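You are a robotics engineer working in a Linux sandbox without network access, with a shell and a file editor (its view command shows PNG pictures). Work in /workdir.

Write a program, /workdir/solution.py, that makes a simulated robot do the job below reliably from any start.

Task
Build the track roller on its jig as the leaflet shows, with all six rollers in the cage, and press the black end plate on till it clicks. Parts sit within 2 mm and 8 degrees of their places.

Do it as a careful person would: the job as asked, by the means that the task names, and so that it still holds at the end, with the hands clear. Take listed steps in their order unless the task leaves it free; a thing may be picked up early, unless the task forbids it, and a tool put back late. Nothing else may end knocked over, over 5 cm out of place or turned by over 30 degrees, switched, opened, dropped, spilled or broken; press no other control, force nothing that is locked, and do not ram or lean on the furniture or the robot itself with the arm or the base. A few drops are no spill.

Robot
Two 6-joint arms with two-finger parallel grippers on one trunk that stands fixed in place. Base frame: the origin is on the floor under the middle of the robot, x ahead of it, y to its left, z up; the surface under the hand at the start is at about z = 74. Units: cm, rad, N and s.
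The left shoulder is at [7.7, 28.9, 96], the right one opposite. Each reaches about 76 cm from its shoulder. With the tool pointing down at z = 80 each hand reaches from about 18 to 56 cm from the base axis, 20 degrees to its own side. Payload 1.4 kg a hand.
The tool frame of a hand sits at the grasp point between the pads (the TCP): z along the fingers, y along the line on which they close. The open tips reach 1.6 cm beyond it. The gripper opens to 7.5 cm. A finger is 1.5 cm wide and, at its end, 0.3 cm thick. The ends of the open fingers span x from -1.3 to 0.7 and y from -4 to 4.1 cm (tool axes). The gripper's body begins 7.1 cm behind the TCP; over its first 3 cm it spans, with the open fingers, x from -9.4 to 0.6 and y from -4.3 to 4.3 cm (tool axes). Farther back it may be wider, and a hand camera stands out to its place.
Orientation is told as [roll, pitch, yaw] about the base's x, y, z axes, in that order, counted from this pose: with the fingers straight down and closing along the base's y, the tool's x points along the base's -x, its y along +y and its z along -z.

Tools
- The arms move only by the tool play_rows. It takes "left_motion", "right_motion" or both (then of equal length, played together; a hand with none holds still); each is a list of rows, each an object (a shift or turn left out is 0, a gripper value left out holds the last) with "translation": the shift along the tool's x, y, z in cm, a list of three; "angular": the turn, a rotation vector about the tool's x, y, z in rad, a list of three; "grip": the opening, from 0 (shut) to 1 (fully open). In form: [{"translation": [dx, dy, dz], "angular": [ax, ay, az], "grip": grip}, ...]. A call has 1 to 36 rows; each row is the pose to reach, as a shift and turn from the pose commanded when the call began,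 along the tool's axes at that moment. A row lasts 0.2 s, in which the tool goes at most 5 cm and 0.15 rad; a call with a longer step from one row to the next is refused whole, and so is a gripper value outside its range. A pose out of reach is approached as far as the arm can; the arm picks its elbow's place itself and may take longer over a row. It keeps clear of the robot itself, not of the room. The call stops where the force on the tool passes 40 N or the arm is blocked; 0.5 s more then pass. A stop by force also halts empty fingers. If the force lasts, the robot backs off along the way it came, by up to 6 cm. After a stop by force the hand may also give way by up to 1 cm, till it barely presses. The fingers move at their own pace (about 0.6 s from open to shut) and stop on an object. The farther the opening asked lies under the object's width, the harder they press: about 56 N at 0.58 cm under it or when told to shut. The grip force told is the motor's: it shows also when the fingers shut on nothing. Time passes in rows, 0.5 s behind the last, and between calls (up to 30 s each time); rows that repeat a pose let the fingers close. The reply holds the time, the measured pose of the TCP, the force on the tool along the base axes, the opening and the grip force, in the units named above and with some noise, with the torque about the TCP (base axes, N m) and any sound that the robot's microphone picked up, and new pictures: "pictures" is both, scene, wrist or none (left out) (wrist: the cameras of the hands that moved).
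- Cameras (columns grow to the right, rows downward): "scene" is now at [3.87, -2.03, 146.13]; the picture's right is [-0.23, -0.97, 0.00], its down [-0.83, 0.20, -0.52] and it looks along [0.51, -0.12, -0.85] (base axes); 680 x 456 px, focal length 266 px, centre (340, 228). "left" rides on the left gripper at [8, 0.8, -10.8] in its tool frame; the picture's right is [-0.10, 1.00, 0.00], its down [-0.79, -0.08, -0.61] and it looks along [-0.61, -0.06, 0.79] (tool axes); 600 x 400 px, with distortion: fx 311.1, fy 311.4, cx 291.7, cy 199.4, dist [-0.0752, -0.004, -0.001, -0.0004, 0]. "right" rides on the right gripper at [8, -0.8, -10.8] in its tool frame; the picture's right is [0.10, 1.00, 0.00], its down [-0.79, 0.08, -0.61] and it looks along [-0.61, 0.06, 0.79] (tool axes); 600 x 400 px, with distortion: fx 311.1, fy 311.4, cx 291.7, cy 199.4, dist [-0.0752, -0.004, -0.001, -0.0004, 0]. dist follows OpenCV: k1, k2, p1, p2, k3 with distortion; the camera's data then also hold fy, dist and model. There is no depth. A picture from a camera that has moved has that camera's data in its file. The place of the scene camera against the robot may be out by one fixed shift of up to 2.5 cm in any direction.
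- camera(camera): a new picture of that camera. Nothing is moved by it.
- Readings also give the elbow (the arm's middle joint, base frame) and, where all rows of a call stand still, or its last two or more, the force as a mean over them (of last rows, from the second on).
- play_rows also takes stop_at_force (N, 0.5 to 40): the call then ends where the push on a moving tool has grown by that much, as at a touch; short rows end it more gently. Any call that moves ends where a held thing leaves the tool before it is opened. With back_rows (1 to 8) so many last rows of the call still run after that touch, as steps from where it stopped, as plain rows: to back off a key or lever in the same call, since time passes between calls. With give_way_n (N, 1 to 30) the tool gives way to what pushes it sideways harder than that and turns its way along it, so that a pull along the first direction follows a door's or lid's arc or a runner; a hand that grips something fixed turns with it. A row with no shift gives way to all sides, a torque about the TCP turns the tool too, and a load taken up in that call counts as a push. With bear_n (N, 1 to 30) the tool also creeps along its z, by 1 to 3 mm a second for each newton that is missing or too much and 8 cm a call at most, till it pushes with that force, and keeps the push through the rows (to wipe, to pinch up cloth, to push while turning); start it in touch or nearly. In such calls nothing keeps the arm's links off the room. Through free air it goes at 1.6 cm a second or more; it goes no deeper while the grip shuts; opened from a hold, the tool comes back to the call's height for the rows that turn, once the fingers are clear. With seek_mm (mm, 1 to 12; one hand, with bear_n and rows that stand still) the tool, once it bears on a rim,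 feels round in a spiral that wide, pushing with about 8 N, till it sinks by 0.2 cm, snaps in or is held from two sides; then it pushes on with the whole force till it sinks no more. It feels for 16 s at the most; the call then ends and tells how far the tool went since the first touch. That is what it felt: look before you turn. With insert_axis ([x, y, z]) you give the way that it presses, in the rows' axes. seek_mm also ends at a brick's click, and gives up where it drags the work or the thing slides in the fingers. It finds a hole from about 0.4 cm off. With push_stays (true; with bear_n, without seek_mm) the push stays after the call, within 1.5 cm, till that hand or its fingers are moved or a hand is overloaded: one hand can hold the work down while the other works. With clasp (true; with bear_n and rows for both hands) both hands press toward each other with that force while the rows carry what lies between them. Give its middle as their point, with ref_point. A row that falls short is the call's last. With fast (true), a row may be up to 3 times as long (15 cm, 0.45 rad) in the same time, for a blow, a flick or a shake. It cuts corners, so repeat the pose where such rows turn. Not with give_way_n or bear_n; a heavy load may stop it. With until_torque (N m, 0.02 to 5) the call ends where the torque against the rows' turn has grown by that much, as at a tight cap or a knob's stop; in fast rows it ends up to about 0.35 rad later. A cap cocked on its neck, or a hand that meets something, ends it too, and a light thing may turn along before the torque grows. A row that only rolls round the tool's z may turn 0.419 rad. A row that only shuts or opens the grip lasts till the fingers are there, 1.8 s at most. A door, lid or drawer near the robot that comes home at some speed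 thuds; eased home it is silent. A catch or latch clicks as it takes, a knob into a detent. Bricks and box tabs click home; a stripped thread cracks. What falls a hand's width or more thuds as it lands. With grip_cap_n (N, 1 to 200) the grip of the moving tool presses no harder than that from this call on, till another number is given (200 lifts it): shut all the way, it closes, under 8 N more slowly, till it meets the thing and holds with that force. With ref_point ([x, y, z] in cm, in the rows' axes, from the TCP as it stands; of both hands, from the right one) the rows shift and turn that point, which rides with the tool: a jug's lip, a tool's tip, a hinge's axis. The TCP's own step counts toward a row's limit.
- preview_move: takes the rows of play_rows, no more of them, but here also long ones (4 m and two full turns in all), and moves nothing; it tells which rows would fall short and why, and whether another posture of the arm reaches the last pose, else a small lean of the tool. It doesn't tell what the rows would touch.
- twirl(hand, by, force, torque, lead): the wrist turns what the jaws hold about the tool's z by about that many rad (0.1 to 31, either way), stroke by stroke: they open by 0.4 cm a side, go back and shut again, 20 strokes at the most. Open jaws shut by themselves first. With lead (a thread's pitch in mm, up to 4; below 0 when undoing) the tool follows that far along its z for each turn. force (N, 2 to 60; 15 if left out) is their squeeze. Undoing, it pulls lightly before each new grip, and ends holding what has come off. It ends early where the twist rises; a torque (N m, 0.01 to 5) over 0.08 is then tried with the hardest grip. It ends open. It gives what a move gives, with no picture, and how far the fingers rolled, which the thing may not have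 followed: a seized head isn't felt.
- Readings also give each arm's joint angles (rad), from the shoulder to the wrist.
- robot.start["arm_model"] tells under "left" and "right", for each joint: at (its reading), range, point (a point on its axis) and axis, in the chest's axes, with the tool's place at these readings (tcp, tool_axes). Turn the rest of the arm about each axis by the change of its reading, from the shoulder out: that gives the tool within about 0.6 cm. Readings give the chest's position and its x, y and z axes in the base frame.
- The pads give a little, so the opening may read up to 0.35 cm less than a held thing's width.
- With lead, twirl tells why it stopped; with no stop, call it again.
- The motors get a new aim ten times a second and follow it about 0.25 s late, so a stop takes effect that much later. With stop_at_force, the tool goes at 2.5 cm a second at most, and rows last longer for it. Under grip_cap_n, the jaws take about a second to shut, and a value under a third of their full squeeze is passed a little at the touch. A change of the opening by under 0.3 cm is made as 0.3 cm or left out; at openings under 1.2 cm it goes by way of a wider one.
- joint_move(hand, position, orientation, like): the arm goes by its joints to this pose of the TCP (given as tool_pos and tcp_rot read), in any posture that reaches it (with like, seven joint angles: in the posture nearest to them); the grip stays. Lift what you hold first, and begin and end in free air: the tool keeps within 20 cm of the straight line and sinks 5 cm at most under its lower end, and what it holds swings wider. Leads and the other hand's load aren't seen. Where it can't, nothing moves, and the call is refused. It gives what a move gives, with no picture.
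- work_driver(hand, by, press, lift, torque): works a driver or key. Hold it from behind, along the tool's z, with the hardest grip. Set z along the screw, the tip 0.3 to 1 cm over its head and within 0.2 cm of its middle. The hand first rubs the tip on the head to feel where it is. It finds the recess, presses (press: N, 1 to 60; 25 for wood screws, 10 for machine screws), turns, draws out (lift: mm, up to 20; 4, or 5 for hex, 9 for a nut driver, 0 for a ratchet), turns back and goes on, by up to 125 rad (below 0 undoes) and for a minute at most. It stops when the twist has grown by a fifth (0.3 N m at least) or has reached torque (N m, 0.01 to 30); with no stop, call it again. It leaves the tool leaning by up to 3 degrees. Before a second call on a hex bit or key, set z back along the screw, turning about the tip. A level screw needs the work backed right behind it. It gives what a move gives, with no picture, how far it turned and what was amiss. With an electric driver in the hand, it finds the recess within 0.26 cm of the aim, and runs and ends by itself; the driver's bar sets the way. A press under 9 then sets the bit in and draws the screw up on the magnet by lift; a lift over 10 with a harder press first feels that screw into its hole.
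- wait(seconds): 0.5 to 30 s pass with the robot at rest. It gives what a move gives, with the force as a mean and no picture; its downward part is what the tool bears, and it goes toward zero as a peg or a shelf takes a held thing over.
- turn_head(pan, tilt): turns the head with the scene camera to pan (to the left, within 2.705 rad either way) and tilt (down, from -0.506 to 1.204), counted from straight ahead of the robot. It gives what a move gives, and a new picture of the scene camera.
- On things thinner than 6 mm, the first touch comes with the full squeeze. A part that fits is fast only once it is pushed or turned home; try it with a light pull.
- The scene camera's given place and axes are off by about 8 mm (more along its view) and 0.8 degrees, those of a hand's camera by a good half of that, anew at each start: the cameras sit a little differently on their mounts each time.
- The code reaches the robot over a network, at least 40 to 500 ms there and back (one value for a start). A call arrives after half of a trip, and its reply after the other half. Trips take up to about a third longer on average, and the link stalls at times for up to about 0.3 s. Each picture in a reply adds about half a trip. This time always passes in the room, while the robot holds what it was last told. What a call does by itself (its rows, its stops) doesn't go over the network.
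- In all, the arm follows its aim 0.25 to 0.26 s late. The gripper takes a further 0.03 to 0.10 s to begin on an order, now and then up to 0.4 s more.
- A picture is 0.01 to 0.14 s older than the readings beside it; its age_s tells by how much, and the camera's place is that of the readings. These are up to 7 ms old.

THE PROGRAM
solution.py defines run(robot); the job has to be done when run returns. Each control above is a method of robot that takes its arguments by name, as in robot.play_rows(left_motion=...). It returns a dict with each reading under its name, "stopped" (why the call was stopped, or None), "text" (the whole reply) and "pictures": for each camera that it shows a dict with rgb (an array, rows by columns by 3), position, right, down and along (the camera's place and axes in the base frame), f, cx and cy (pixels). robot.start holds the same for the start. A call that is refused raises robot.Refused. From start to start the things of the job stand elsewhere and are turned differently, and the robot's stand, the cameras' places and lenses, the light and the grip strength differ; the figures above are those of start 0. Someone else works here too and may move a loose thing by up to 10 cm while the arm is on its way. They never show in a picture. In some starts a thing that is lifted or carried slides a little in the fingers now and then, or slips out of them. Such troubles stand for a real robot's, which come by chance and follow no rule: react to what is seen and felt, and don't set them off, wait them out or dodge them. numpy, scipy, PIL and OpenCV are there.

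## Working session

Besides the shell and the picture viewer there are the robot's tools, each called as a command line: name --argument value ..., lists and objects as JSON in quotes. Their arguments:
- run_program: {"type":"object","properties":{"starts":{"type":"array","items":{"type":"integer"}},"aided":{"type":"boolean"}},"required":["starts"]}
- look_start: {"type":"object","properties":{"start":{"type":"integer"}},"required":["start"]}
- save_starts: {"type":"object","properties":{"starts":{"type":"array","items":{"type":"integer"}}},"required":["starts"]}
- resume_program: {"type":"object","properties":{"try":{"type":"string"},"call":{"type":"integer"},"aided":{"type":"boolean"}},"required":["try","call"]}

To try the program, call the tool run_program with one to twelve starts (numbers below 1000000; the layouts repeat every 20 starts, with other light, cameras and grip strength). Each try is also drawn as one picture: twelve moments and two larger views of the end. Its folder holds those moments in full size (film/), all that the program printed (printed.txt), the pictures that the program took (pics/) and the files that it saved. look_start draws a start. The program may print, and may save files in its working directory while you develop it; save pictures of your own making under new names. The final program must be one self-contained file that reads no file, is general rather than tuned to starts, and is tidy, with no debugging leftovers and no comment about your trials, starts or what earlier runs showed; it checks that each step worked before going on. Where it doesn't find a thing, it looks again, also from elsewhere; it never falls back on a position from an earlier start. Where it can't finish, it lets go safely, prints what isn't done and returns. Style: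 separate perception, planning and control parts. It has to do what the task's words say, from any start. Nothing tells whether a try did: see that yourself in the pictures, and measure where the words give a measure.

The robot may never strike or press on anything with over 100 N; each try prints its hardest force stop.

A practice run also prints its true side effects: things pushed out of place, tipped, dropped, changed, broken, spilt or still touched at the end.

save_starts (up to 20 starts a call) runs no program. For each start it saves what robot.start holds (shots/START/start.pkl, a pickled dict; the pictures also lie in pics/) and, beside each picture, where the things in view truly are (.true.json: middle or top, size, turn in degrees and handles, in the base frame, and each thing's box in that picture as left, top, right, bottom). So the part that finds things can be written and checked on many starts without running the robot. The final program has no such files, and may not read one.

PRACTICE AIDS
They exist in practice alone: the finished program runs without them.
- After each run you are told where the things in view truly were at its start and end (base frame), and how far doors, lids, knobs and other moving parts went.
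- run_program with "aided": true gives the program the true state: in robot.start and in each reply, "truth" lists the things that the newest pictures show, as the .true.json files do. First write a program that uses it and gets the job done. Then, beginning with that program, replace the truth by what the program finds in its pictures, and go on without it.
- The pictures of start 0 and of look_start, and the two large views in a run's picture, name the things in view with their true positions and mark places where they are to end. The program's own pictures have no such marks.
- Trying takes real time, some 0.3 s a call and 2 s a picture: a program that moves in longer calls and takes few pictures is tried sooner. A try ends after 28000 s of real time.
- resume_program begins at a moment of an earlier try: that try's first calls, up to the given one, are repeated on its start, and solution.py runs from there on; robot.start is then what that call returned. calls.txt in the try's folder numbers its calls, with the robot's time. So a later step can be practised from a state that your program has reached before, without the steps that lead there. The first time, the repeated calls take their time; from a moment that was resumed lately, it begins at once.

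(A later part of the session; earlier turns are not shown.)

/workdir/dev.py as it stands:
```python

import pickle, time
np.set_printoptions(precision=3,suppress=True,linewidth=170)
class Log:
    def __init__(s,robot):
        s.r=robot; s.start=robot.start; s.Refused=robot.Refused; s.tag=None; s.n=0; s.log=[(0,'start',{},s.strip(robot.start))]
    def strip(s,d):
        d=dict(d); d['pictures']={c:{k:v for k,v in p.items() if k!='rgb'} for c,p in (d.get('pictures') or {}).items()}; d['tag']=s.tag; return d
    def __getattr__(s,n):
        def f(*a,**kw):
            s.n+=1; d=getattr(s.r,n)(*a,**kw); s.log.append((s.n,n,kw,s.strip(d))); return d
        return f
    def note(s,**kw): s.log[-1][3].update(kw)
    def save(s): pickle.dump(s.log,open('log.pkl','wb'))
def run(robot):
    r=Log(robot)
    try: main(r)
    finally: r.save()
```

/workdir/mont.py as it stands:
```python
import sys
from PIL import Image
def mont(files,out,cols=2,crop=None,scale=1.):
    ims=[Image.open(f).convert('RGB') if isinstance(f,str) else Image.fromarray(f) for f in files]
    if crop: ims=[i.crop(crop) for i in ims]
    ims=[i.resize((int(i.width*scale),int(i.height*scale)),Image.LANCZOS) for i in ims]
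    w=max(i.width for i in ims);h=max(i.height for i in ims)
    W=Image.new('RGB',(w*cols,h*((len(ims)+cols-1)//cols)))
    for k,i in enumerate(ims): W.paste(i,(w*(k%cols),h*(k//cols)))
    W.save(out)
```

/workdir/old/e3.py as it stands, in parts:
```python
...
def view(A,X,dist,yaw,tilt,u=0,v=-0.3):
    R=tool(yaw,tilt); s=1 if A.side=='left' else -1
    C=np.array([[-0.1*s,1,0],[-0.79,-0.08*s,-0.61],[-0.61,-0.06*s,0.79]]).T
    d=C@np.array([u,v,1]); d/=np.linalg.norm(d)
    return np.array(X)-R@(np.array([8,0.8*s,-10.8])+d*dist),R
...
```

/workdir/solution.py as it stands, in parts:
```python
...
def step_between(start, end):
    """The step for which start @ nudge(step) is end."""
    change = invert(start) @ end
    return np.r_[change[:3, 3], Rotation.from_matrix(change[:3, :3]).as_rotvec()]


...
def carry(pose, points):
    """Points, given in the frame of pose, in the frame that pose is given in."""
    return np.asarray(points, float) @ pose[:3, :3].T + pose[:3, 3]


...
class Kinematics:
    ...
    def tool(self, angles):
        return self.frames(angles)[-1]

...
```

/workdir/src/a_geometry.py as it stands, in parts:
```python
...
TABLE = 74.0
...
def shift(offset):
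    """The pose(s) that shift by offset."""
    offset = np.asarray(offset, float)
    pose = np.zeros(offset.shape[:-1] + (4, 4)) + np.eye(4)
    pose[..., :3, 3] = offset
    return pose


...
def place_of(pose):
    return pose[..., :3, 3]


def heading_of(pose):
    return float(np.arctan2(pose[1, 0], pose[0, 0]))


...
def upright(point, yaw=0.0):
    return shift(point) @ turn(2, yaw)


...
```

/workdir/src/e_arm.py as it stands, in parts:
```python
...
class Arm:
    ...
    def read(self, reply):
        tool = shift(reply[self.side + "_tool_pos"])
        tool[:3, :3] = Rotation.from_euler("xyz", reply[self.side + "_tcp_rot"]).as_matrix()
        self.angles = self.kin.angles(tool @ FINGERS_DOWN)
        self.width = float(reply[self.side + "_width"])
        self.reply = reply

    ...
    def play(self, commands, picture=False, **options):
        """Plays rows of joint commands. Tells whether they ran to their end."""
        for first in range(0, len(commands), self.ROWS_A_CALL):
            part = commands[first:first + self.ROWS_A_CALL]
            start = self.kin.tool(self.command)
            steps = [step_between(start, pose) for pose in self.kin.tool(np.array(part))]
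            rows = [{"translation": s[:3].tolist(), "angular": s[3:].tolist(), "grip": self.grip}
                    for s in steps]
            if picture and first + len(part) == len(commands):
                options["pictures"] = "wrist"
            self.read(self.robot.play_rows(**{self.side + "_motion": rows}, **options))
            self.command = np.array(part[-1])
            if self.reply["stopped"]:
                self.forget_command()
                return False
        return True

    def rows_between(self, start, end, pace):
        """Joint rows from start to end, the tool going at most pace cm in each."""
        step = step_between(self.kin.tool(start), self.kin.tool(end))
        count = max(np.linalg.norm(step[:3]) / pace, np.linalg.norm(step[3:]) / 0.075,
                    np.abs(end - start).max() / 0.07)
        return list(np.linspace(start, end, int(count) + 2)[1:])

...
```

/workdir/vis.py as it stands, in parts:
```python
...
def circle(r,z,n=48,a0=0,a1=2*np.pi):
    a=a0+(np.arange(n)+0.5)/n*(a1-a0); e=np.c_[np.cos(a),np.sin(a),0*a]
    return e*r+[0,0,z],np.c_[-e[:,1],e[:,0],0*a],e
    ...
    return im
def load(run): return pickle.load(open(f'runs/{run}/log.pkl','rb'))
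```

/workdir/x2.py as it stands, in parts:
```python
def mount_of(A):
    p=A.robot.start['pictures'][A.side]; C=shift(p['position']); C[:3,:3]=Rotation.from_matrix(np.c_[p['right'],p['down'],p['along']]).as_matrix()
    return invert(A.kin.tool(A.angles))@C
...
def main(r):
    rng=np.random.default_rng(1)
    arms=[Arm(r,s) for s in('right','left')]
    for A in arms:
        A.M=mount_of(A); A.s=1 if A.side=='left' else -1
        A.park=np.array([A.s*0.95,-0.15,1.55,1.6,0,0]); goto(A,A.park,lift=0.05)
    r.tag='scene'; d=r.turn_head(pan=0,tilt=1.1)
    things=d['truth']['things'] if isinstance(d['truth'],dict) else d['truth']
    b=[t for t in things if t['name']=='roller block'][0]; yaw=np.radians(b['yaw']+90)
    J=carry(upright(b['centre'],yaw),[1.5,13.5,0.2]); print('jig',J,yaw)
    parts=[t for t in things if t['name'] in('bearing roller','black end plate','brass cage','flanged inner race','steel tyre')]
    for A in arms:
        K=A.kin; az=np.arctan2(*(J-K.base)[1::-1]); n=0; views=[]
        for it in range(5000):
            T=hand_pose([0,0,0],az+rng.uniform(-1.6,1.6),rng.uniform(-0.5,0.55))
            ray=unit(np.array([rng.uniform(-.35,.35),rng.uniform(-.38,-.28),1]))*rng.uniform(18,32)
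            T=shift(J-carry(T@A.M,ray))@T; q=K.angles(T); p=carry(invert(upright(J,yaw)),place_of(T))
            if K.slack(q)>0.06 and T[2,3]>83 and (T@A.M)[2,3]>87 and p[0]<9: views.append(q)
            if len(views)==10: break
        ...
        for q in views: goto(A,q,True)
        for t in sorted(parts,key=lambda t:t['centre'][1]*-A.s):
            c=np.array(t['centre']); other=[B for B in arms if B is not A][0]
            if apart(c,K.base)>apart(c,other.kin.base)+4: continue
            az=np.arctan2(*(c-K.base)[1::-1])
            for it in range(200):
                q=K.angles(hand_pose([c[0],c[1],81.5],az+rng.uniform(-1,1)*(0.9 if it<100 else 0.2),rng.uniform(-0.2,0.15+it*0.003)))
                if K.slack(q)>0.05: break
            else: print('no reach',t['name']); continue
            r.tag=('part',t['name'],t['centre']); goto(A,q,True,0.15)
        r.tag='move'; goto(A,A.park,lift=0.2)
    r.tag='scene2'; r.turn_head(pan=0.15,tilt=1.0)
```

```bash
cd /workdir && cat > src/b_view.py <<'E'

# ======================================================================================
# Perception: pictures
# ======================================================================================


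def stated_pose(picture):
    """The camera's pose as the robot states it."""
    pose = shift(picture["position"])
    axes = np.c_[picture["right"], picture["down"], picture["along"]]
    pose[:3, :3] = Rotation.from_matrix(axes).as_matrix()
    return pose


class View:
    """A picture and its camera, with the colours measured against the bench's wood.

    light: brightness, 1 on wood. cool: blue beyond the wood's share, 0 on wood in any
    shade, above 0 on steel, paper and the jig, below 0 on brass and tape. hue: the like,
    but regardless of brightness.
    """

    def __init__(self, picture, pose):
        self.pose = pose
        self.focal = np.array([picture["f"], picture.get("fy", picture["f"])], float)
        self.centre = np.array([picture["cx"], picture["cy"]], float) - 0.5
        self.lens = np.array(picture.get("dist", np.zeros(5)), float)
        rgb = np.asarray(picture["rgb"], np.float32)
        self.size = np.array(rgb.shape[1::-1])
        red, green, blue = rgb[::3, ::3].reshape(-1, 3).T
        wood = (red > 45) & (blue < 0.8 * red) & (blue > 0.3 * red) & (green > 1.12 * blue)
        if wood.sum() < 50:
            wood = red >= 0
        share = float(np.median(blue[wood] / (red[wood] + 1)))
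        level = float(np.median(red[wood])) + 1
        self.light = rgb.sum(-1) / (float(np.median((red + green + blue)[wood])) + 1)
        self.cool = (rgb[..., 2] - share * rgb[..., 0]) / level
        self.hue = np.log((rgb[..., 2] + 12 * share) / (share * (rgb[..., 0] + 12)))

    @property
    def eye(self):
        return self.pose[:3, 3]

    def pixels(self, points):
        local = (np.asarray(points, float) - self.eye) @ self.pose[:3, :3]
        x, y = (local[..., i] / np.maximum(local[..., 2], 1e-3) for i in (0, 1))
        k1, k2, p1, p2, k3 = self.lens
        r2 = np.minimum(x * x + y * y, 2.5)
        gain = 1 + r2 * (k1 + r2 * (k2 + r2 * k3))
        bent = (x * gain + 2 * p1 * x * y + p2 * (r2 + 2 * x * x),
                y * gain + 2 * p2 * x * y + p1 * (r2 + 2 * y * y))
        return np.stack(bent, -1) * self.focal + self.centre

    def shows(self, pixels, border=3):
        return np.all((pixels >= border) & (pixels <= self.size - 1 - border), axis=-1)

    @staticmethod
    def sample(channel, pixels, smooth=cv2.INTER_LINEAR):
        spots = np.clip(pixels, -1e3, 1e4).astype(np.float32).reshape(-1, 2)
        count = len(spots)
        spots = np.resize(spots, (count // 1024 + 1, 1024, 2))
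        values = cv2.remap(channel, spots, None, smooth, borderMode=cv2.BORDER_REPLICATE)
        return values.ravel()[:count].reshape(pixels.shape[:-1])


class Grid:
    """A square of cells on the bench."""

    def __init__(self, middle, reach, cell):
        self.cell = cell
        steps = np.arange(-round(reach / cell), round(reach / cell) + 1) * cell
        self.corner = np.asarray(middle, float)[:2] + steps[0]
        self.xy = np.stack(np.meshgrid(steps, steps, indexing="ij"), -1) + np.asarray(middle)[:2]

    def points(self, z):
        return np.dstack([self.xy, np.full(self.xy.shape[:2], z)])

    def lookup(self, values, points):
        index = np.rint((np.asarray(points)[..., :2] - self.corner) / self.cell).astype(int)
        index = np.clip(index, 0, len(values) - 1)
        return values[index[..., 0], index[..., 1]]

    def mean_over(self, values, shape, reach):
        """For each cell, the mean of values over shape(x, y), laid around that cell."""
        offsets = Grid((0, 0), reach, self.cell).xy
        kernel = shape(offsets[..., 0], offsets[..., 1]).astype(np.float32)
        return cv2.filter2D(values.astype(np.float32), -1, kernel / kernel.sum())


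def ramp(values, low, high):
    """0 up to low, 1 from high on."""
    return np.clip((values - low) / (high - low), 0, 1)
E
cat > src/c_jig.py <<'E'

# ======================================================================================
# Perception: the jig
# ======================================================================================

PLATE_TOP = TABLE + 0.8
PLATE_HALF = (4.55, 5.15)


def spot_jig(view, middle, reach):
    """The jig's rough pose (at the table's level), or None: a blue plate with a dark
    boss, on bare wood."""
    grid = Grid(middle, reach, 0.3)
    pixels = view.pixels(grid.points(PLATE_TOP))
    hue, light = view.sample(view.hue, pixels), view.sample(view.light, pixels)
    seen = view.shows(pixels)
    blue = ramp(hue, 0.85, 1.2) * seen
    wood = ramp(-np.abs(hue), -0.45, -0.25) * ramp(light, 0.2, 0.4) * seen
    boss = grid.mean_over(blue + wood, lambda x, y: np.hypot(x, y) < 1.7, 2)
    best = (0.0, None)
    for yaw in np.radians(np.arange(-90, 90, 5)):
        def beyond(x, y):
            along, across = x * np.cos(yaw) + y * np.sin(yaw), y * np.cos(yaw) - x * np.sin(yaw)
            return np.maximum(np.abs(along) - PLATE_HALF[0], np.abs(across) - PLATE_HALF[1])
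        inside = grid.mean_over(blue, lambda x, y: (beyond(x, y) < 0) & (np.hypot(x, y) > 3.3), 9)
        around = grid.mean_over(wood - blue, lambda x, y: np.abs(beyond(x, y) - 0.8) < 0.7, 9)
        score = inside * np.maximum(around, 0) * (1 - boss)
        cell = np.unravel_index(np.argmax(score), score.shape)
        if score[cell] > best[0]:
            best = (score[cell], upright(np.r_[grid.xy[cell], TABLE], yaw))
    return best
E
cat > lib.py <<'E'
import glob,pickle,json,sys,time
from PIL import Image
from mont import mont
for f in sorted(glob.glob('/workdir/src/*.py')): exec(compile(open(f).read(),f,'exec'))
np.set_printoptions(precision=3,suppress=True,linewidth=170)
def load(run):
    run=glob.glob(f'/workdir/runs/{run}*')[-1] if not run.startswith('/') else run
    L=pickle.load(open(run+'/log.pkl','rb'))
    for n,name,kw,d in L: d['run']=run; d['n']=n; d['call']=name; d['kw']=kw
    return [d for *_,d in L]
def pic(d,cam=None):
    cam=cam or list(d['pictures'])[0]; p=dict(d['pictures'][cam]); p['rgb']=np.array(Image.open(f"{d['run']}/pics/{d['n']:03d}_{cam}.png").convert('RGB')); return p
def grey(a,lo,hi): return np.repeat((255*ramp(a,lo,hi)).astype(np.uint8)[...,None],3,2)
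def draw(rgb,uvs,box=None,sc=3,cols=((255,0,0),(0,255,0),(255,0,255),(0,255,255),(255,255,0)),gain=1,rad=16):
    x0,y0,x1,y1=[int(v) for v in (box if box is not None else (0,0,rgb.shape[1],rgb.shape[0]))]
    M=np.array([[sc,0,-sc*x0],[0,sc,-sc*y0]],float)
    im=cv2.warpAffine((255*(rgb/255.)**(1/gain)).astype(np.uint8),M,(int((x1-x0)*sc),int((y1-y0)*sc)),flags=cv2.INTER_CUBIC)
    for k,uv in enumerate(uvs):
        for u in np.reshape(uv,(-1,2)):
            if np.all(np.abs(u)<5000): cv2.circle(im,(int(round((u[0]-x0)*sc*16)),int(round((u[1]-y0)*sc*16))),rad,cols[k%len(cols)],-1,cv2.LINE_AA,4)
    return im
def label(im,t):
    im=np.ascontiguousarray(im); cv2.putText(im,str(t),(3,14),0,0.45,(0,0,0),3); cv2.putText(im,str(t),(3,14),0,0.45,(255,255,0),1); return im
E
python3 - <<'E'
from lib import *
ims=[]
for r in ('010_start100','010_start117'):
    d=load(r)[-1]; p=pic(d); v=View(p,stated_pose(p)); t=time.time(); s,J=spot_jig(v,(42,0),32); print(s,place_of(J),np.degrees(heading_of(J)),time.time()-t)
    ims+=[p['rgb'],grey(v.hue,-1.2,1.6)]
mont(ims,'a.png',2,scale=1.4)
for k in range(20):
    p=pickle.load(open(f'shots/{k}/start.pkl','rb'))['pictures']['scene']; v=View(p,stated_pose(p)); s,J=spot_jig(v,(42,0),32)
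    b=[t['centre'] for c in('scene','left','right') for t in json.load(open(f'shots/{k}/pics/000_{c}.true.json'))['things'] if t['name']=='roller block']
    print(k,round(s,2),place_of(J),np.degrees(heading_of(J)).round(),b[:1])
E
```

```text
Traceback (most recent call last):
  File "<stdin>", line 4, in <module>
  File "/workdir/lib.py", line 12, in pic
    cam=cam or list(d['pictures'])[0]; p=dict(d['pictures'][cam]); p['rgb']=np.array(Image.open(f"{d['run']}/pics/{d['n']:03d}_{cam}.png").convert('RGB')); return p
                                                                                     ~~~~~~~~~~^^^^^^^^^^^^^^^^^^^^^^^^^^^^^^^^^^^^^^^^^^^
FileNotFoundError: [Errno 2] No such file or directory: '/workdir/runs/010_start100/pics/003_scene.png'
```

View /workdir/a.png

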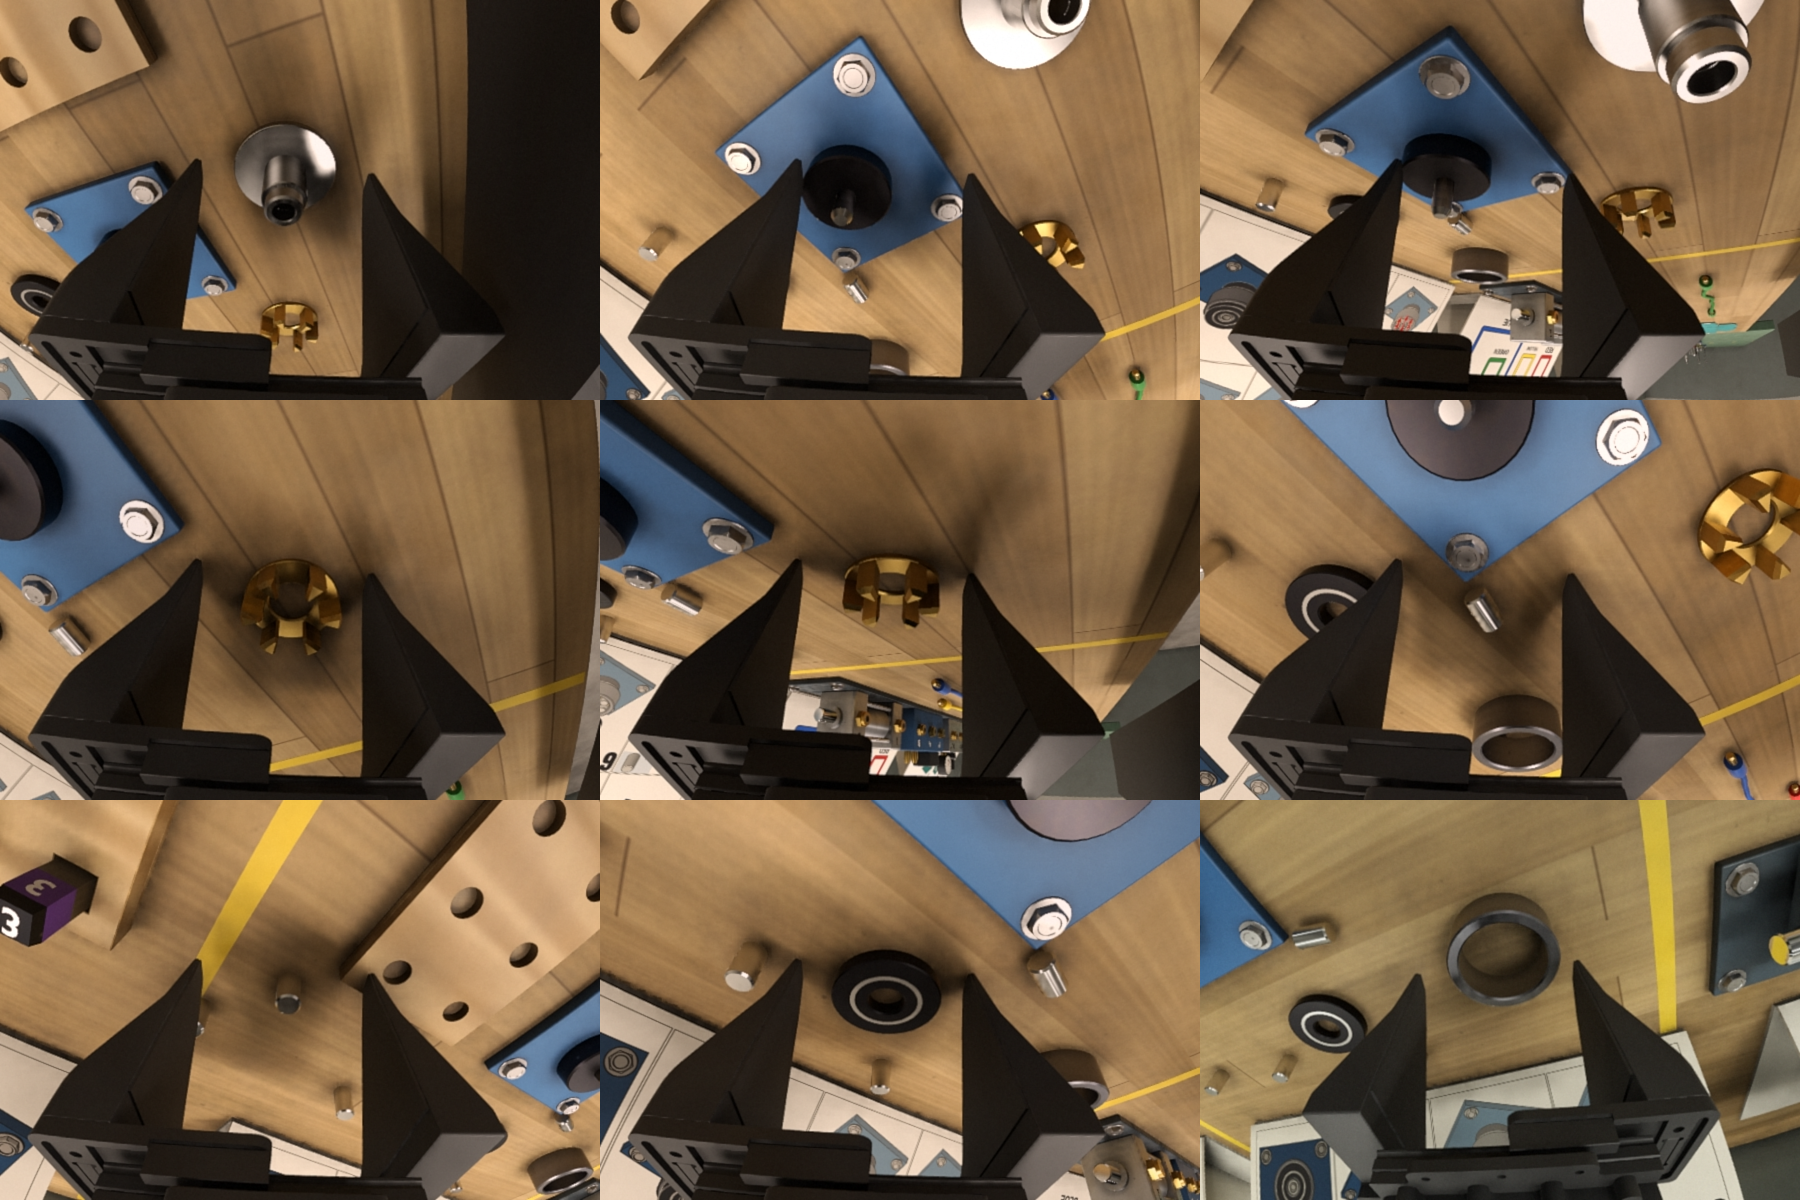

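```bash
cd /workdir && ls runs/010_start100/pics && python3 - <<'E'
import re
s=open('dev.py').read()
s=s.replace("{c:{k:v for k,v in p.items() if k!='rgb'} for c,p","{c:{k:(cv2.imencode('.png',v,[cv2.IMWRITE_PNG_COMPRESSION,1])[1] if k=='rgb' else v) for k,v in p.items()} for c,p")
open('dev.py','w').write(s)
s=open('lib.py').read()
s=s.replace("""p['rgb']=np.array(Image.open(f"{d['run']}/pics/{d['n']:03d}_{cam}.png").convert('RGB'))""","""p['rgb']=cv2.imdecode(p['rgb'],1) if 'rgb' in p else np.array(Image.open(sorted(glob.glob(d['run']+'/pics/*scene.png'))[-1]).convert('RGB'))""")
open('lib.py','w').write(s)
E
python3 - <<'E'
from lib import *
ims=[]
for r in ('010_start100','010_start117'):
    d=load(r)[-1]; p=pic(d); v=View(p,stated_pose(p)); t=time.time(); s,J=spot_jig(v,(42,0),32); print(s,place_of(J),np.degrees(heading_of(J)),time.time()-t)
    ims+=[p['rgb'],grey(v.hue,-1.2,1.6)]
mont(ims,'a.png',2,scale=1.2)
for k in range(20):
    p=pickle.load(open(f'shots/{k}/start.pkl','rb'))['pictures']['scene']; v=View(p,stated_pose(p)); s,J=spot_jig(v,(42,0),32)
    b=[t['centre'] for c in('scene','left','right') for t in json.load(open(f'shots/{k}/pics/000_{c}.true.json'))['things'] if t['name']=='roller block']
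    print(k,round(s,2),place_of(J),np.degrees(heading_of(J)).round(),b[:1])
E
```

```text
000_left.json
000_left.png
000_right.json
000_right.png
000_scene.json
000_scene.png
004_scene.json
004_scene.png
0.23347731 [45.  -8.1 74. ] -5.0 0.14400267601013184
0.14828978 [44.4  5.4 74. ] 50.0 0.1451249122619629
0 0.21 [48.  -7.8 74. ] 5.0 [[42.3, -20.0, 74.6]]
1 0.35 [43.8 -2.1 74. ] 5.0 [[42.3, -15.0, 74.6]]
2 0.28 [35.7 -0.9 74. ] -5.0 []
3 0.19 [34.2  0.6 74. ] -5.0 [[36.7, -12.9, 74.6]]
4 0.5 [31.5 -6.3 74. ] -5.0 [[32.3, -20.0, 74.6]]
5 0.37 [45.3  4.5 74. ] 5.0 []
6 0.26 [ 33.3 -10.2  74. ] 5.0 [[32.3, -25.0, 74.6]]
7 0.37 [38.1  4.2 74. ] -5.0 [[37.3, -10.0, 74.6]]
8 0.17 [37.5 -7.5 74. ] -5.0 [[37.3, -20.0, 74.6]]
9 0.29 [38.7  0.  74. ] -5.0 [[37.3, -15.0, 74.6]]
10 0.27 [42.3  8.1 74. ] 5.0 [[42.3, -5.0, 74.6]]
11 0.22 [44.1  8.7 74. ] 5.0 [[42.3, -5.0, 74.6]]
12 0.42 [33.3  9.9 74. ] 5.0 []
13 0.37 [31.5  6.6 74. ] 5.0 [[32.3, -5.0, 74.6]]
14 0.45 [49.8  3.6 74. ] 5.0 [[47.3, -10.0, 74.6]]
15 0.36 [41.4  7.8 74. ] -5.0 [[42.3, -5.0, 74.6]]
16 0.26 [36.9 -2.1 74. ] 5.0 [[37.3, -15.0, 74.6]]
17 0.22 [41.7  6.9 74. ] 50.0 [[51.1, -5.4, 74.6]]
18 0.0 [44.1 -2.4 74. ] 55.0 [[37.3, -20.0, 74.6]]
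19 0.29 [33.6 -2.1 74. ] -5.0 [[32.3, -15.0, 74.6]]
```

View /workdir/a.png

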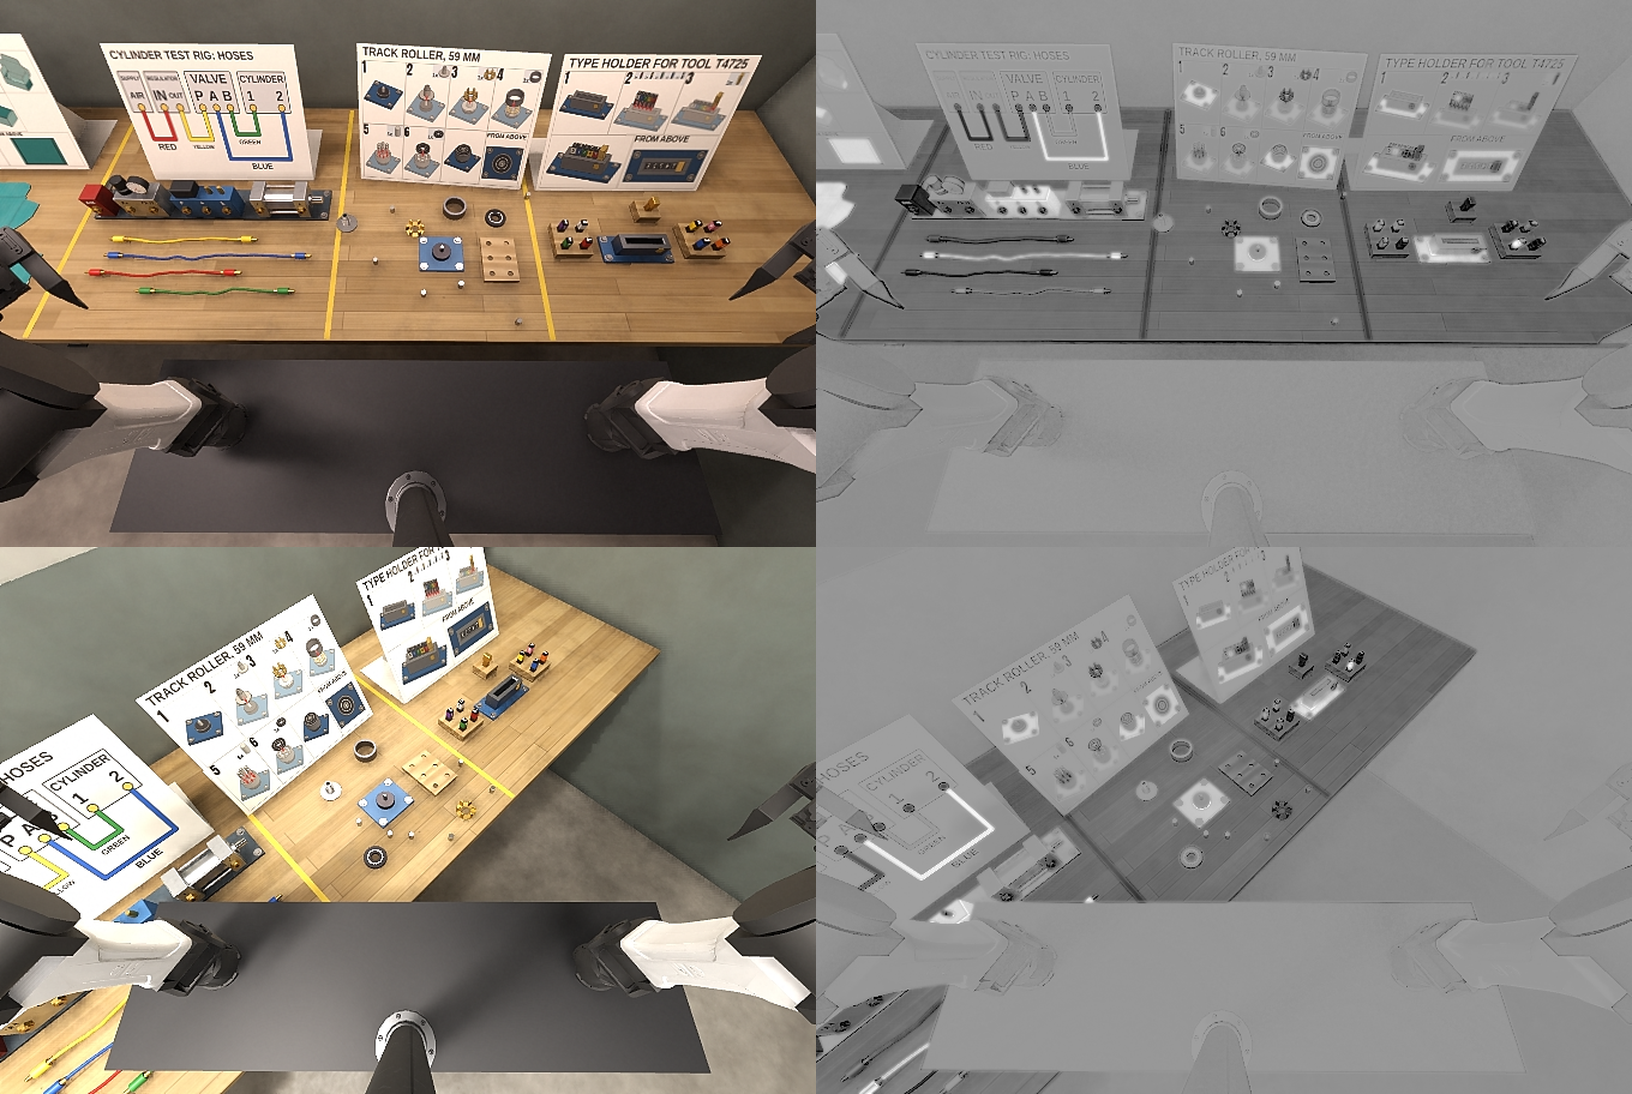

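```bash
cd /workdir && python3 - <<'E'
s=open('src/c_jig.py').read()
s=s.replace("blue = ramp(hue, 0.85, 1.2) * seen","blue = ramp(hue, 0.7, 0.95) * seen")
s=s.replace("""        inside = grid.mean_over(blue, lambda x, y: (beyond(x, y) < 0) & (np.hypot(x, y) > 3.3), 9)
        around = grid.mean_over(wood - blue, lambda x, y: np.abs(beyond(x, y) - 0.8) < 0.7, 9)
""","""        inside = grid.mean_over(
            blue, lambda x, y: ramp(-beyond(x, y), -0.3, 0.3) * (np.hypot(x, y) > 3.3), 9)
        around = grid.mean_over(
            wood - blue, lambda x, y: ramp(-np.abs(beyond(x, y) - 0.8), -1.0, -0.4), 9)
""")
s=s.replace("boss = grid.mean_over(blue + wood,","boss = grid.mean_over(ramp(hue, 0.9, 1.3) + wood,")
open('src/c_jig.py','w').write(s)
s=open('x2.py').read()
s=s.replace("""    b=[t for t in things if t['name']=='roller block'][0]; yaw=np.radians(b['yaw']+90)
    J=carry(upright(b['centre'],yaw),[1.5,13.5,0.2]); print('jig',J,yaw)
""","""    t0=r.start['truth']['things'] if isinstance(r.start['truth'],dict) else r.start['truth']
    things=list({tuple(t['centre']):t for t in list(things)+list(t0)}.values())
    p=d['pictures']['scene']; s,J=spot_jig(View(p,stated_pose(p)),(42,0),32); yaw=heading_of(J); J=place_of(J)+0.8*Z
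""").replace("print('no reach',t['name']); ","")
open('x2.py','w').write(s)
E
python3 - <<'E'
from lib import *
for r in ('010_start100','010_start117'):
    d=load(r)[-1]; p=pic(d); v=View(p,stated_pose(p)); s,J=spot_jig(v,(42,0),32); print(s,place_of(J),np.degrees(heading_of(J)))
    C=stated_pose(p)
    for uv in ((162,360),(665,360),(110,531),(720,531)) if r.endswith('100') else ((162,902-547),(657,902-547),(106,1071-547),(710,1072-547)):
        ray=C[:3,:3]@np.r_[(np.array(uv)/1.2-v.centre)/v.focal,1]; print(v.eye+ray*(90-v.eye[2])/ray[2])
E
cat src/*.py dev.py x2.py > solution.py
```

```text
0.5627074 [44.7 -7.8 74. ] 0.0
[15.932 39.552 90.   ]
[ 15.949 -41.513  90.   ]
[-6.405 39.088 90.   ]
[ -6.388 -41.09   90.   ]
0.522576 [44.4  5.4 74. ] 45.0
[16.516 40.163 90.   ]
[ 16.538 -40.844  90.   ]
[-6.012 40.212 90.   ]
[ -6.099 -40.333  90.   ]
```

run_program --starts '[100,117,103,114]' --aided true

```text
start 100: the program ran to its end; ended at 134 s after 38 calls; force stops 0; side effects: none; picture: runs/011_start100/film.png
truly, at the start (base frame, cm): flanged inner race middle [52.4, 16.5, 75.8], turned -125.0 degrees; brass cage middle [50.9, -0.3, 74.9], turned -179.0 degrees; steel tyre middle [56.6, -10.3, 75.2], turned 2.0 degrees; bearing roller middle [33.3, -2.2, 75.0], turned -107.0 degrees; bearing roller middle [56.3, 5.4, 75.0], turned 36.0 degrees; bearing roller middle [41.4, 8.9, 75.0], turned -5.0 degrees; bearing roller middle [26.9, -22.4, 75.0], turned -19.0 degrees; bearing roller middle [35.5, -10.6, 75.0], turned -127.0 degrees; black end plate middle [54.2, -20.5, 74.4], turned 48.0 degrees; red hose plug middle [38.4, 41.9, 74.7], turned -180.0 degrees; green hose plug middle [33.9, 28.9, 74.7], turned -180.0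 degrees; roller block middle [42.3, -20.0, 74.6], turned -90.0 degrees; yellow hose plug middle [47.4, 39.9, 74.7], turned -180.0 degrees; blue hose plug middle [42.9, 26.4, 74.7], turned -180.0 degrees; green steel type middle [44.9, -35.3, 77.0], turned -90.0 degrees; purple steel type middle [49.7, -35.3, 77.0], turned -90.0 degrees
truly, at the end (base frame, cm): flanged inner race middle [52.4, 16.5, 75.8], turned -125.0 degrees; brass cage middle [50.9, -0.3, 74.9], turned -179.0 degrees; steel tyre middle [56.6, -10.3, 75.2], turned 2.0 degrees; bearing roller middle [33.3, -2.2, 75.0], turned -107.0 degrees; bearing roller middle [60.7, -29.3, 75.0], turned 150.0 degrees; bearing roller middle [26.9, -22.4, 75.0], turned -19.0 degrees; bearing roller middle [35.5, -10.6, 75.0], turned -127.0 degrees; black end plate middle [54.2, -20.5, 74.4], turned 48.0 degrees; red hose plug middle [38.4, 41.9, 74.7], turned -180.0 degrees; red steel type middle [44.9, -39.7, 77.0], turned 0.0 degrees; green steel type middle [44.9, -35.3, 77.0], turned -90.0 degrees; green hose plug middle [33.9, 28.9, 74.7], turned -180.0 degrees; type block middle [47.3, -37.5, 75.1], turned -90.0 degrees; white steel type middle [49.7, -39.7, 77.0], turned -180.0 degrees; blue steel type middle [44.9, -66.3, 77.0], turned 0.0 degrees; purple steel type middle [49.7, -35.3, 77.0], turned -90.0 degrees

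start 117: the program ran to its end; ended at 128 s after 38 calls; force stops 0; side effects: none; picture: runs/011_start117/film.png
truly, at the start (base frame, cm): flanged inner race middle [45.9, 18.7, 75.8], turned -10.0 degrees; brass cage middle [40.5, -13.8, 74.9], turned -120.0 degrees; steel tyre middle [57.4, 10.8, 75.2], turned -57.0 degrees; bearing roller middle [33.2, -9.8, 75.0], turned 89.0 degrees; bearing roller middle [45.7, -20.5, 75.0], turned -162.0 degrees; bearing roller middle [53.6, -13.4, 75.0], turned -125.0 degrees; bearing roller middle [37.0, 11.1, 75.0], turned 168.0 degrees; bearing roller middle [33.9, 3.9, 75.0], turned 67.0 degrees; bearing roller middle [33.7, -0.9, 75.0], turned -76.0 degrees; black end plate middle [28.7, 7.0, 74.4], turned -75.0 degrees; blue hose plug middle [18.8, 27.8, 74.7], turned -135.0 degrees; leaflet middle [61.1, 30.6, 87.3], turned -41.0 degrees; roller block middle [51.1, -5.4, 74.6], turned -45.0 degrees; green steel type middle [63.8, -14.4, 77.0], turned -45.0 degrees
truly, at the end (base frame, cm): flanged inner race middle [45.9, 18.7, 75.8], turned -10.0 degrees; brass cage middle [40.5, -13.8, 74.9], turned -120.0 degrees; steel tyre middle [57.4, 10.8, 75.2], turned -57.0 degrees; bearing roller middle [33.2, -9.8, 75.0], turned 89.0 degrees; bearing roller middle [45.7, -20.5, 75.0], turned -162.0 degrees; bearing roller middle [33.9, 3.9, 75.0], turned 67.0 degrees; bearing roller middle [33.7, -0.9, 75.0], turned -76.0 degrees; black end plate middle [28.7, 7.0, 74.4], turned -75.0 degrees; hose chart middle [27.0, 65.9, 87.3], turned -45.0 degrees; blue hose plug middle [18.8, 27.8, 74.7], turned -135.0 degrees

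start 103: the program crashed; ended at 57 s after 18 calls; force stops 0; side effects: none; picture: runs/011_start103/film.png
truly, at the start (base frame, cm): flanged inner race middle [33.6, 6.6, 75.8], turned -96.0 degrees; brass cage middle [18.5, 1.7, 74.9], turned 23.0 degrees; steel tyre middle [38.4, 19.1, 75.2], turned 153.0 degrees; bearing roller middle [44.1, 11.5, 75.0], turned -61.0 degrees; bearing roller middle [28.4, -12.7, 74.6], turned 80.0 degrees; bearing roller middle [26.7, 1.7, 75.0], turned 40.0 degrees; bearing roller middle [29.2, 18.7, 75.0], turned -102.0 degrees; bearing roller middle [25.8, -16.9, 75.0], turned -141.0 degrees; bearing roller middle [37.5, 12.4, 75.0], turned -9.0 degrees; black end plate middle [23.1, 10.8, 74.4], turned 65.0 degrees; blue hose plug middle [32.9, 31.4, 74.7], turned -180.0 degrees; roller block middle [36.7, -12.9, 74.6], turned -79.0 degrees; green hose plug middle [23.9, 33.9, 74.7], turned -180.0 degrees; green steel type middle [34.9, -30.3, 77.0], turned -90.0 degrees; yellow hose plug middle [37.4, 44.9, 74.7], turned -180.0 degrees; red hose plug middle [28.4, 46.9, 74.7], turned -180.0 degrees
truly, at the end (base frame, cm): flanged inner race middle [33.6, 6.6, 75.8], turned -96.0 degrees; brass cage middle [18.5, 1.7, 74.9], turned 23.0 degrees; steel tyre middle [38.4, 19.1, 75.2], turned 153.0 degrees; bearing roller middle [44.1, 11.5, 75.0], turned -61.0 degrees; bearing roller middle [28.4, -12.7, 74.6], turned 80.0 degrees; bearing roller middle [26.7, 1.7, 75.0], turned 40.0 degrees; bearing roller middle [29.2, 18.7, 75.0], turned -102.0 degrees; bearing roller middle [37.5, 12.4, 75.0], turned -9.0 degrees; black end plate middle [23.1, 10.8, 74.4], turned 65.0 degrees; roller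 block middle [36.7, -12.9, 74.6], turned -79.0 degrees; red hose plug middle [28.4, 46.9, 74.7], turned -180.0 degrees; green hose plug middle [23.9, 33.9, 74.7], turned -180.0 degrees; yellow hose plug middle [37.4, 44.9, 74.7], turned -180.0 degrees; blue hose plug middle [32.9, 31.4, 74.7], turned -180.0 degrees; type block middle [37.3, -32.5, 75.1], turned -90.0 degrees; leaflet middle [64.8, 4.0, 87.3], turned -97.0 degrees
Traceback (most recent call last):
  File "solution.py", line 397, in run
    try: main(r)
         ~~~~^^^
  File "solution.py", line 438, in main
    r.tag='move'; goto(A,A.park,lift=0.2)
                  ~~~~^^^^^^^^^^^^^^^^^^^
  File "solution.py", line 405, in goto
    return A.follow(list(rows),picture=pic)
           ~~~~~~~~^^^^^^^^^^^^^^^^^^^^^^^^
  File "solution.py", line 376, in follow
    if not self.play(commands + commands[-1:], **options):
           ~~~~~~~~~^^^^^^^^^^^^^^^^^^^^^^^^^^^^^^^^^^^^^
  File "solution.py", line 353, in play
    self.read(self.robot.play_rows(**{self.side + "_motion": rows}, **options))
              ~~~~~~~~~~~~~~~~~~~~^^^^^^^^^^^^^^^^^^^^^^^^^^^^^^^^^^^^^^^^^^^^
  File "solution.py", line 391, in f
    s.n+=1; d=getattr(s.r,n)(*a,**kw); s.log.append((s.n,n,kw,s.strip(d))); return d
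              ~~~~~~~~~~~~~~^^^^^^^^^
Refused: row 1 steps farther than a row can; nothing moved

start 114: the program crashed; ended at 119 s after 37 calls; force stops 0; side effects: none; picture: runs/011_start114/film.png
truly, at the start (base frame, cm): flanged inner race middle [37.8, 1.2, 75.8], turned 70.0 degrees; brass cage middle [48.9, 23.3, 74.9], turned -5.0 degrees; steel tyre middle [62.4, 4.3, 75.2], turned -165.0 degrees; bearing roller middle [32.3, -5.1, 75.0], turned 101.0 degrees; bearing roller middle [36.7, -12.1, 75.0], turned 63.0 degrees; bearing roller middle [46.2, -19.0, 75.0], turned 104.0 degrees; bearing roller middle [48.9, -3.7, 74.6], turned 179.0 degrees; bearing roller middle [55.8, 6.9, 75.0], turned -15.0 degrees; bearing roller middle [54.0, 15.8, 75.0], turned 26.0 degrees; black end plate middle [63.3, -7.1, 74.4], turned -46.0 degrees; roller block middle [47.3, -10.0, 74.6], turned -90.0 degrees; green steel type middle [49.9, -25.3, 77.0], turned -90.0 degrees; red steel type middle [49.9, -29.7, 77.0], turned 0.0 degrees; purple steel type middle [54.7, -25.3, 77.0], turned -90.0 degrees; type block middle [52.3, -27.5, 75.1], turned -90.0 degrees; white steel type middle [54.7, -29.7, 77.0], turned -180.0 degrees
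truly, at the end (base frame, cm): flanged inner race middle [37.8, 1.2, 75.8], turned 70.0 degrees; steel tyre middle [62.4, 4.3, 75.2], turned -165.0 degrees; bearing roller middle [32.3, -5.1, 75.0], turned 101.0 degrees; bearing roller middle [46.2, -19.0, 75.0], turned 104.0 degrees; bearing roller middle [48.9, -3.7, 74.6], turned 179.0 degrees; bearing roller middle [55.8, 6.9, 75.0], turned -15.0 degrees; roller block middle [47.3, -10.0, 74.6], turned -90.0 degrees; green steel type middle [49.9, -25.3, 77.0], turned -90.0 degrees; purple steel type middle [54.7, -25.3, 77.0], turned -90.0 degrees; type block middle [52.3, -27.5, 75.1], turned -90.0 degrees; red steel type middle [49.9, -29.7, 77.0], turned 0.0 degrees; white steel type middle [54.7, -29.7, 77.0], turned -180.0 degrees; leaflet middle [80.0, 3.1, 87.3], turned -87.0 degrees; blue steel type middle [49.9, -56.3, 77.0], turned 0.0 degrees; orange steel type middle [49.9, -60.7, 77.0], turned -90.0 degrees; type block middle [52.3, -58.5, 75.1], turned -90.0 degrees
Traceback (most recent call last):
  File "solution.py", line 397, in run
    try: main(r)
         ~~~~^^^
  File "solution.py", line 438, in main
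    r.tag='move'; goto(A,A.park,lift=0.2)
                  ~~~~^^^^^^^^^^^^^^^^^^^
  File "solution.py", line 405, in goto
    return A.follow(list(rows),picture=pic)
           ~~~~~~~~^^^^^^^^^^^^^^^^^^^^^^^^
  File "solution.py", line 376, in follow
    if not self.play(commands + commands[-1:], **options):
           ~~~~~~~~~^^^^^^^^^^^^^^^^^^^^^^^^^^^^^^^^^^^^^
  File "solution.py", line 353, in play
    self.read(self.robot.play_rows(**{self.side + "_motion": rows}, **options))
              ~~~~~~~~~~~~~~~~~~~~^^^^^^^^^^^^^^^^^^^^^^^^^^^^^^^^^^^^^^^^^^^^
  File "solution.py", line 391, in f
    s.n+=1; d=getattr(s.r,n)(*a,**kw); s.log.append((s.n,n,kw,s.strip(d))); return d
              ~~~~~~~~~~~~~~^^^^^^^^^
Refused: row 1 steps farther than a row can; nothing moved
```

```bash
cd /workdir && python3 - <<'E'
s=open('src/e_arm.py').read()
s=s.replace('''        """Plays rows of joint commands. Tells whether they ran to their end."""
''','''        """Plays rows of joint commands. Tells whether they ran to their end."""
        commands = [row for start, end in zip([self.command] + commands, commands)
                    for row in self.rows_between(start, end, 4.4, 0.135)]
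''')
s=s.replace('''    def rows_between(self, start, end, pace):
        """Joint rows from start to end, the tool going at most pace cm in each."""
        step = step_between(self.kin.tool(start), self.kin.tool(end))
        count = max(np.linalg.norm(step[:3]) / pace, np.linalg.norm(step[3:]) / 0.075,
                    np.abs(end - start).max() / 0.07)
''','''    def rows_between(self, start, end, pace, swing=0.075):
        """Joint rows from start to end, with at most pace cm and swing rad in each."""
        step = step_between(self.kin.tool(start), self.kin.tool(end))
        count = max(np.linalg.norm(step[:3]) / pace, np.linalg.norm(step[3:]) / swing,
                    np.abs(end - start).max() / swing)
''')
open('src/e_arm.py','w').write(s)
E
cat src/*.py dev.py x2.py > solution.py
```

```text
(no output)
```

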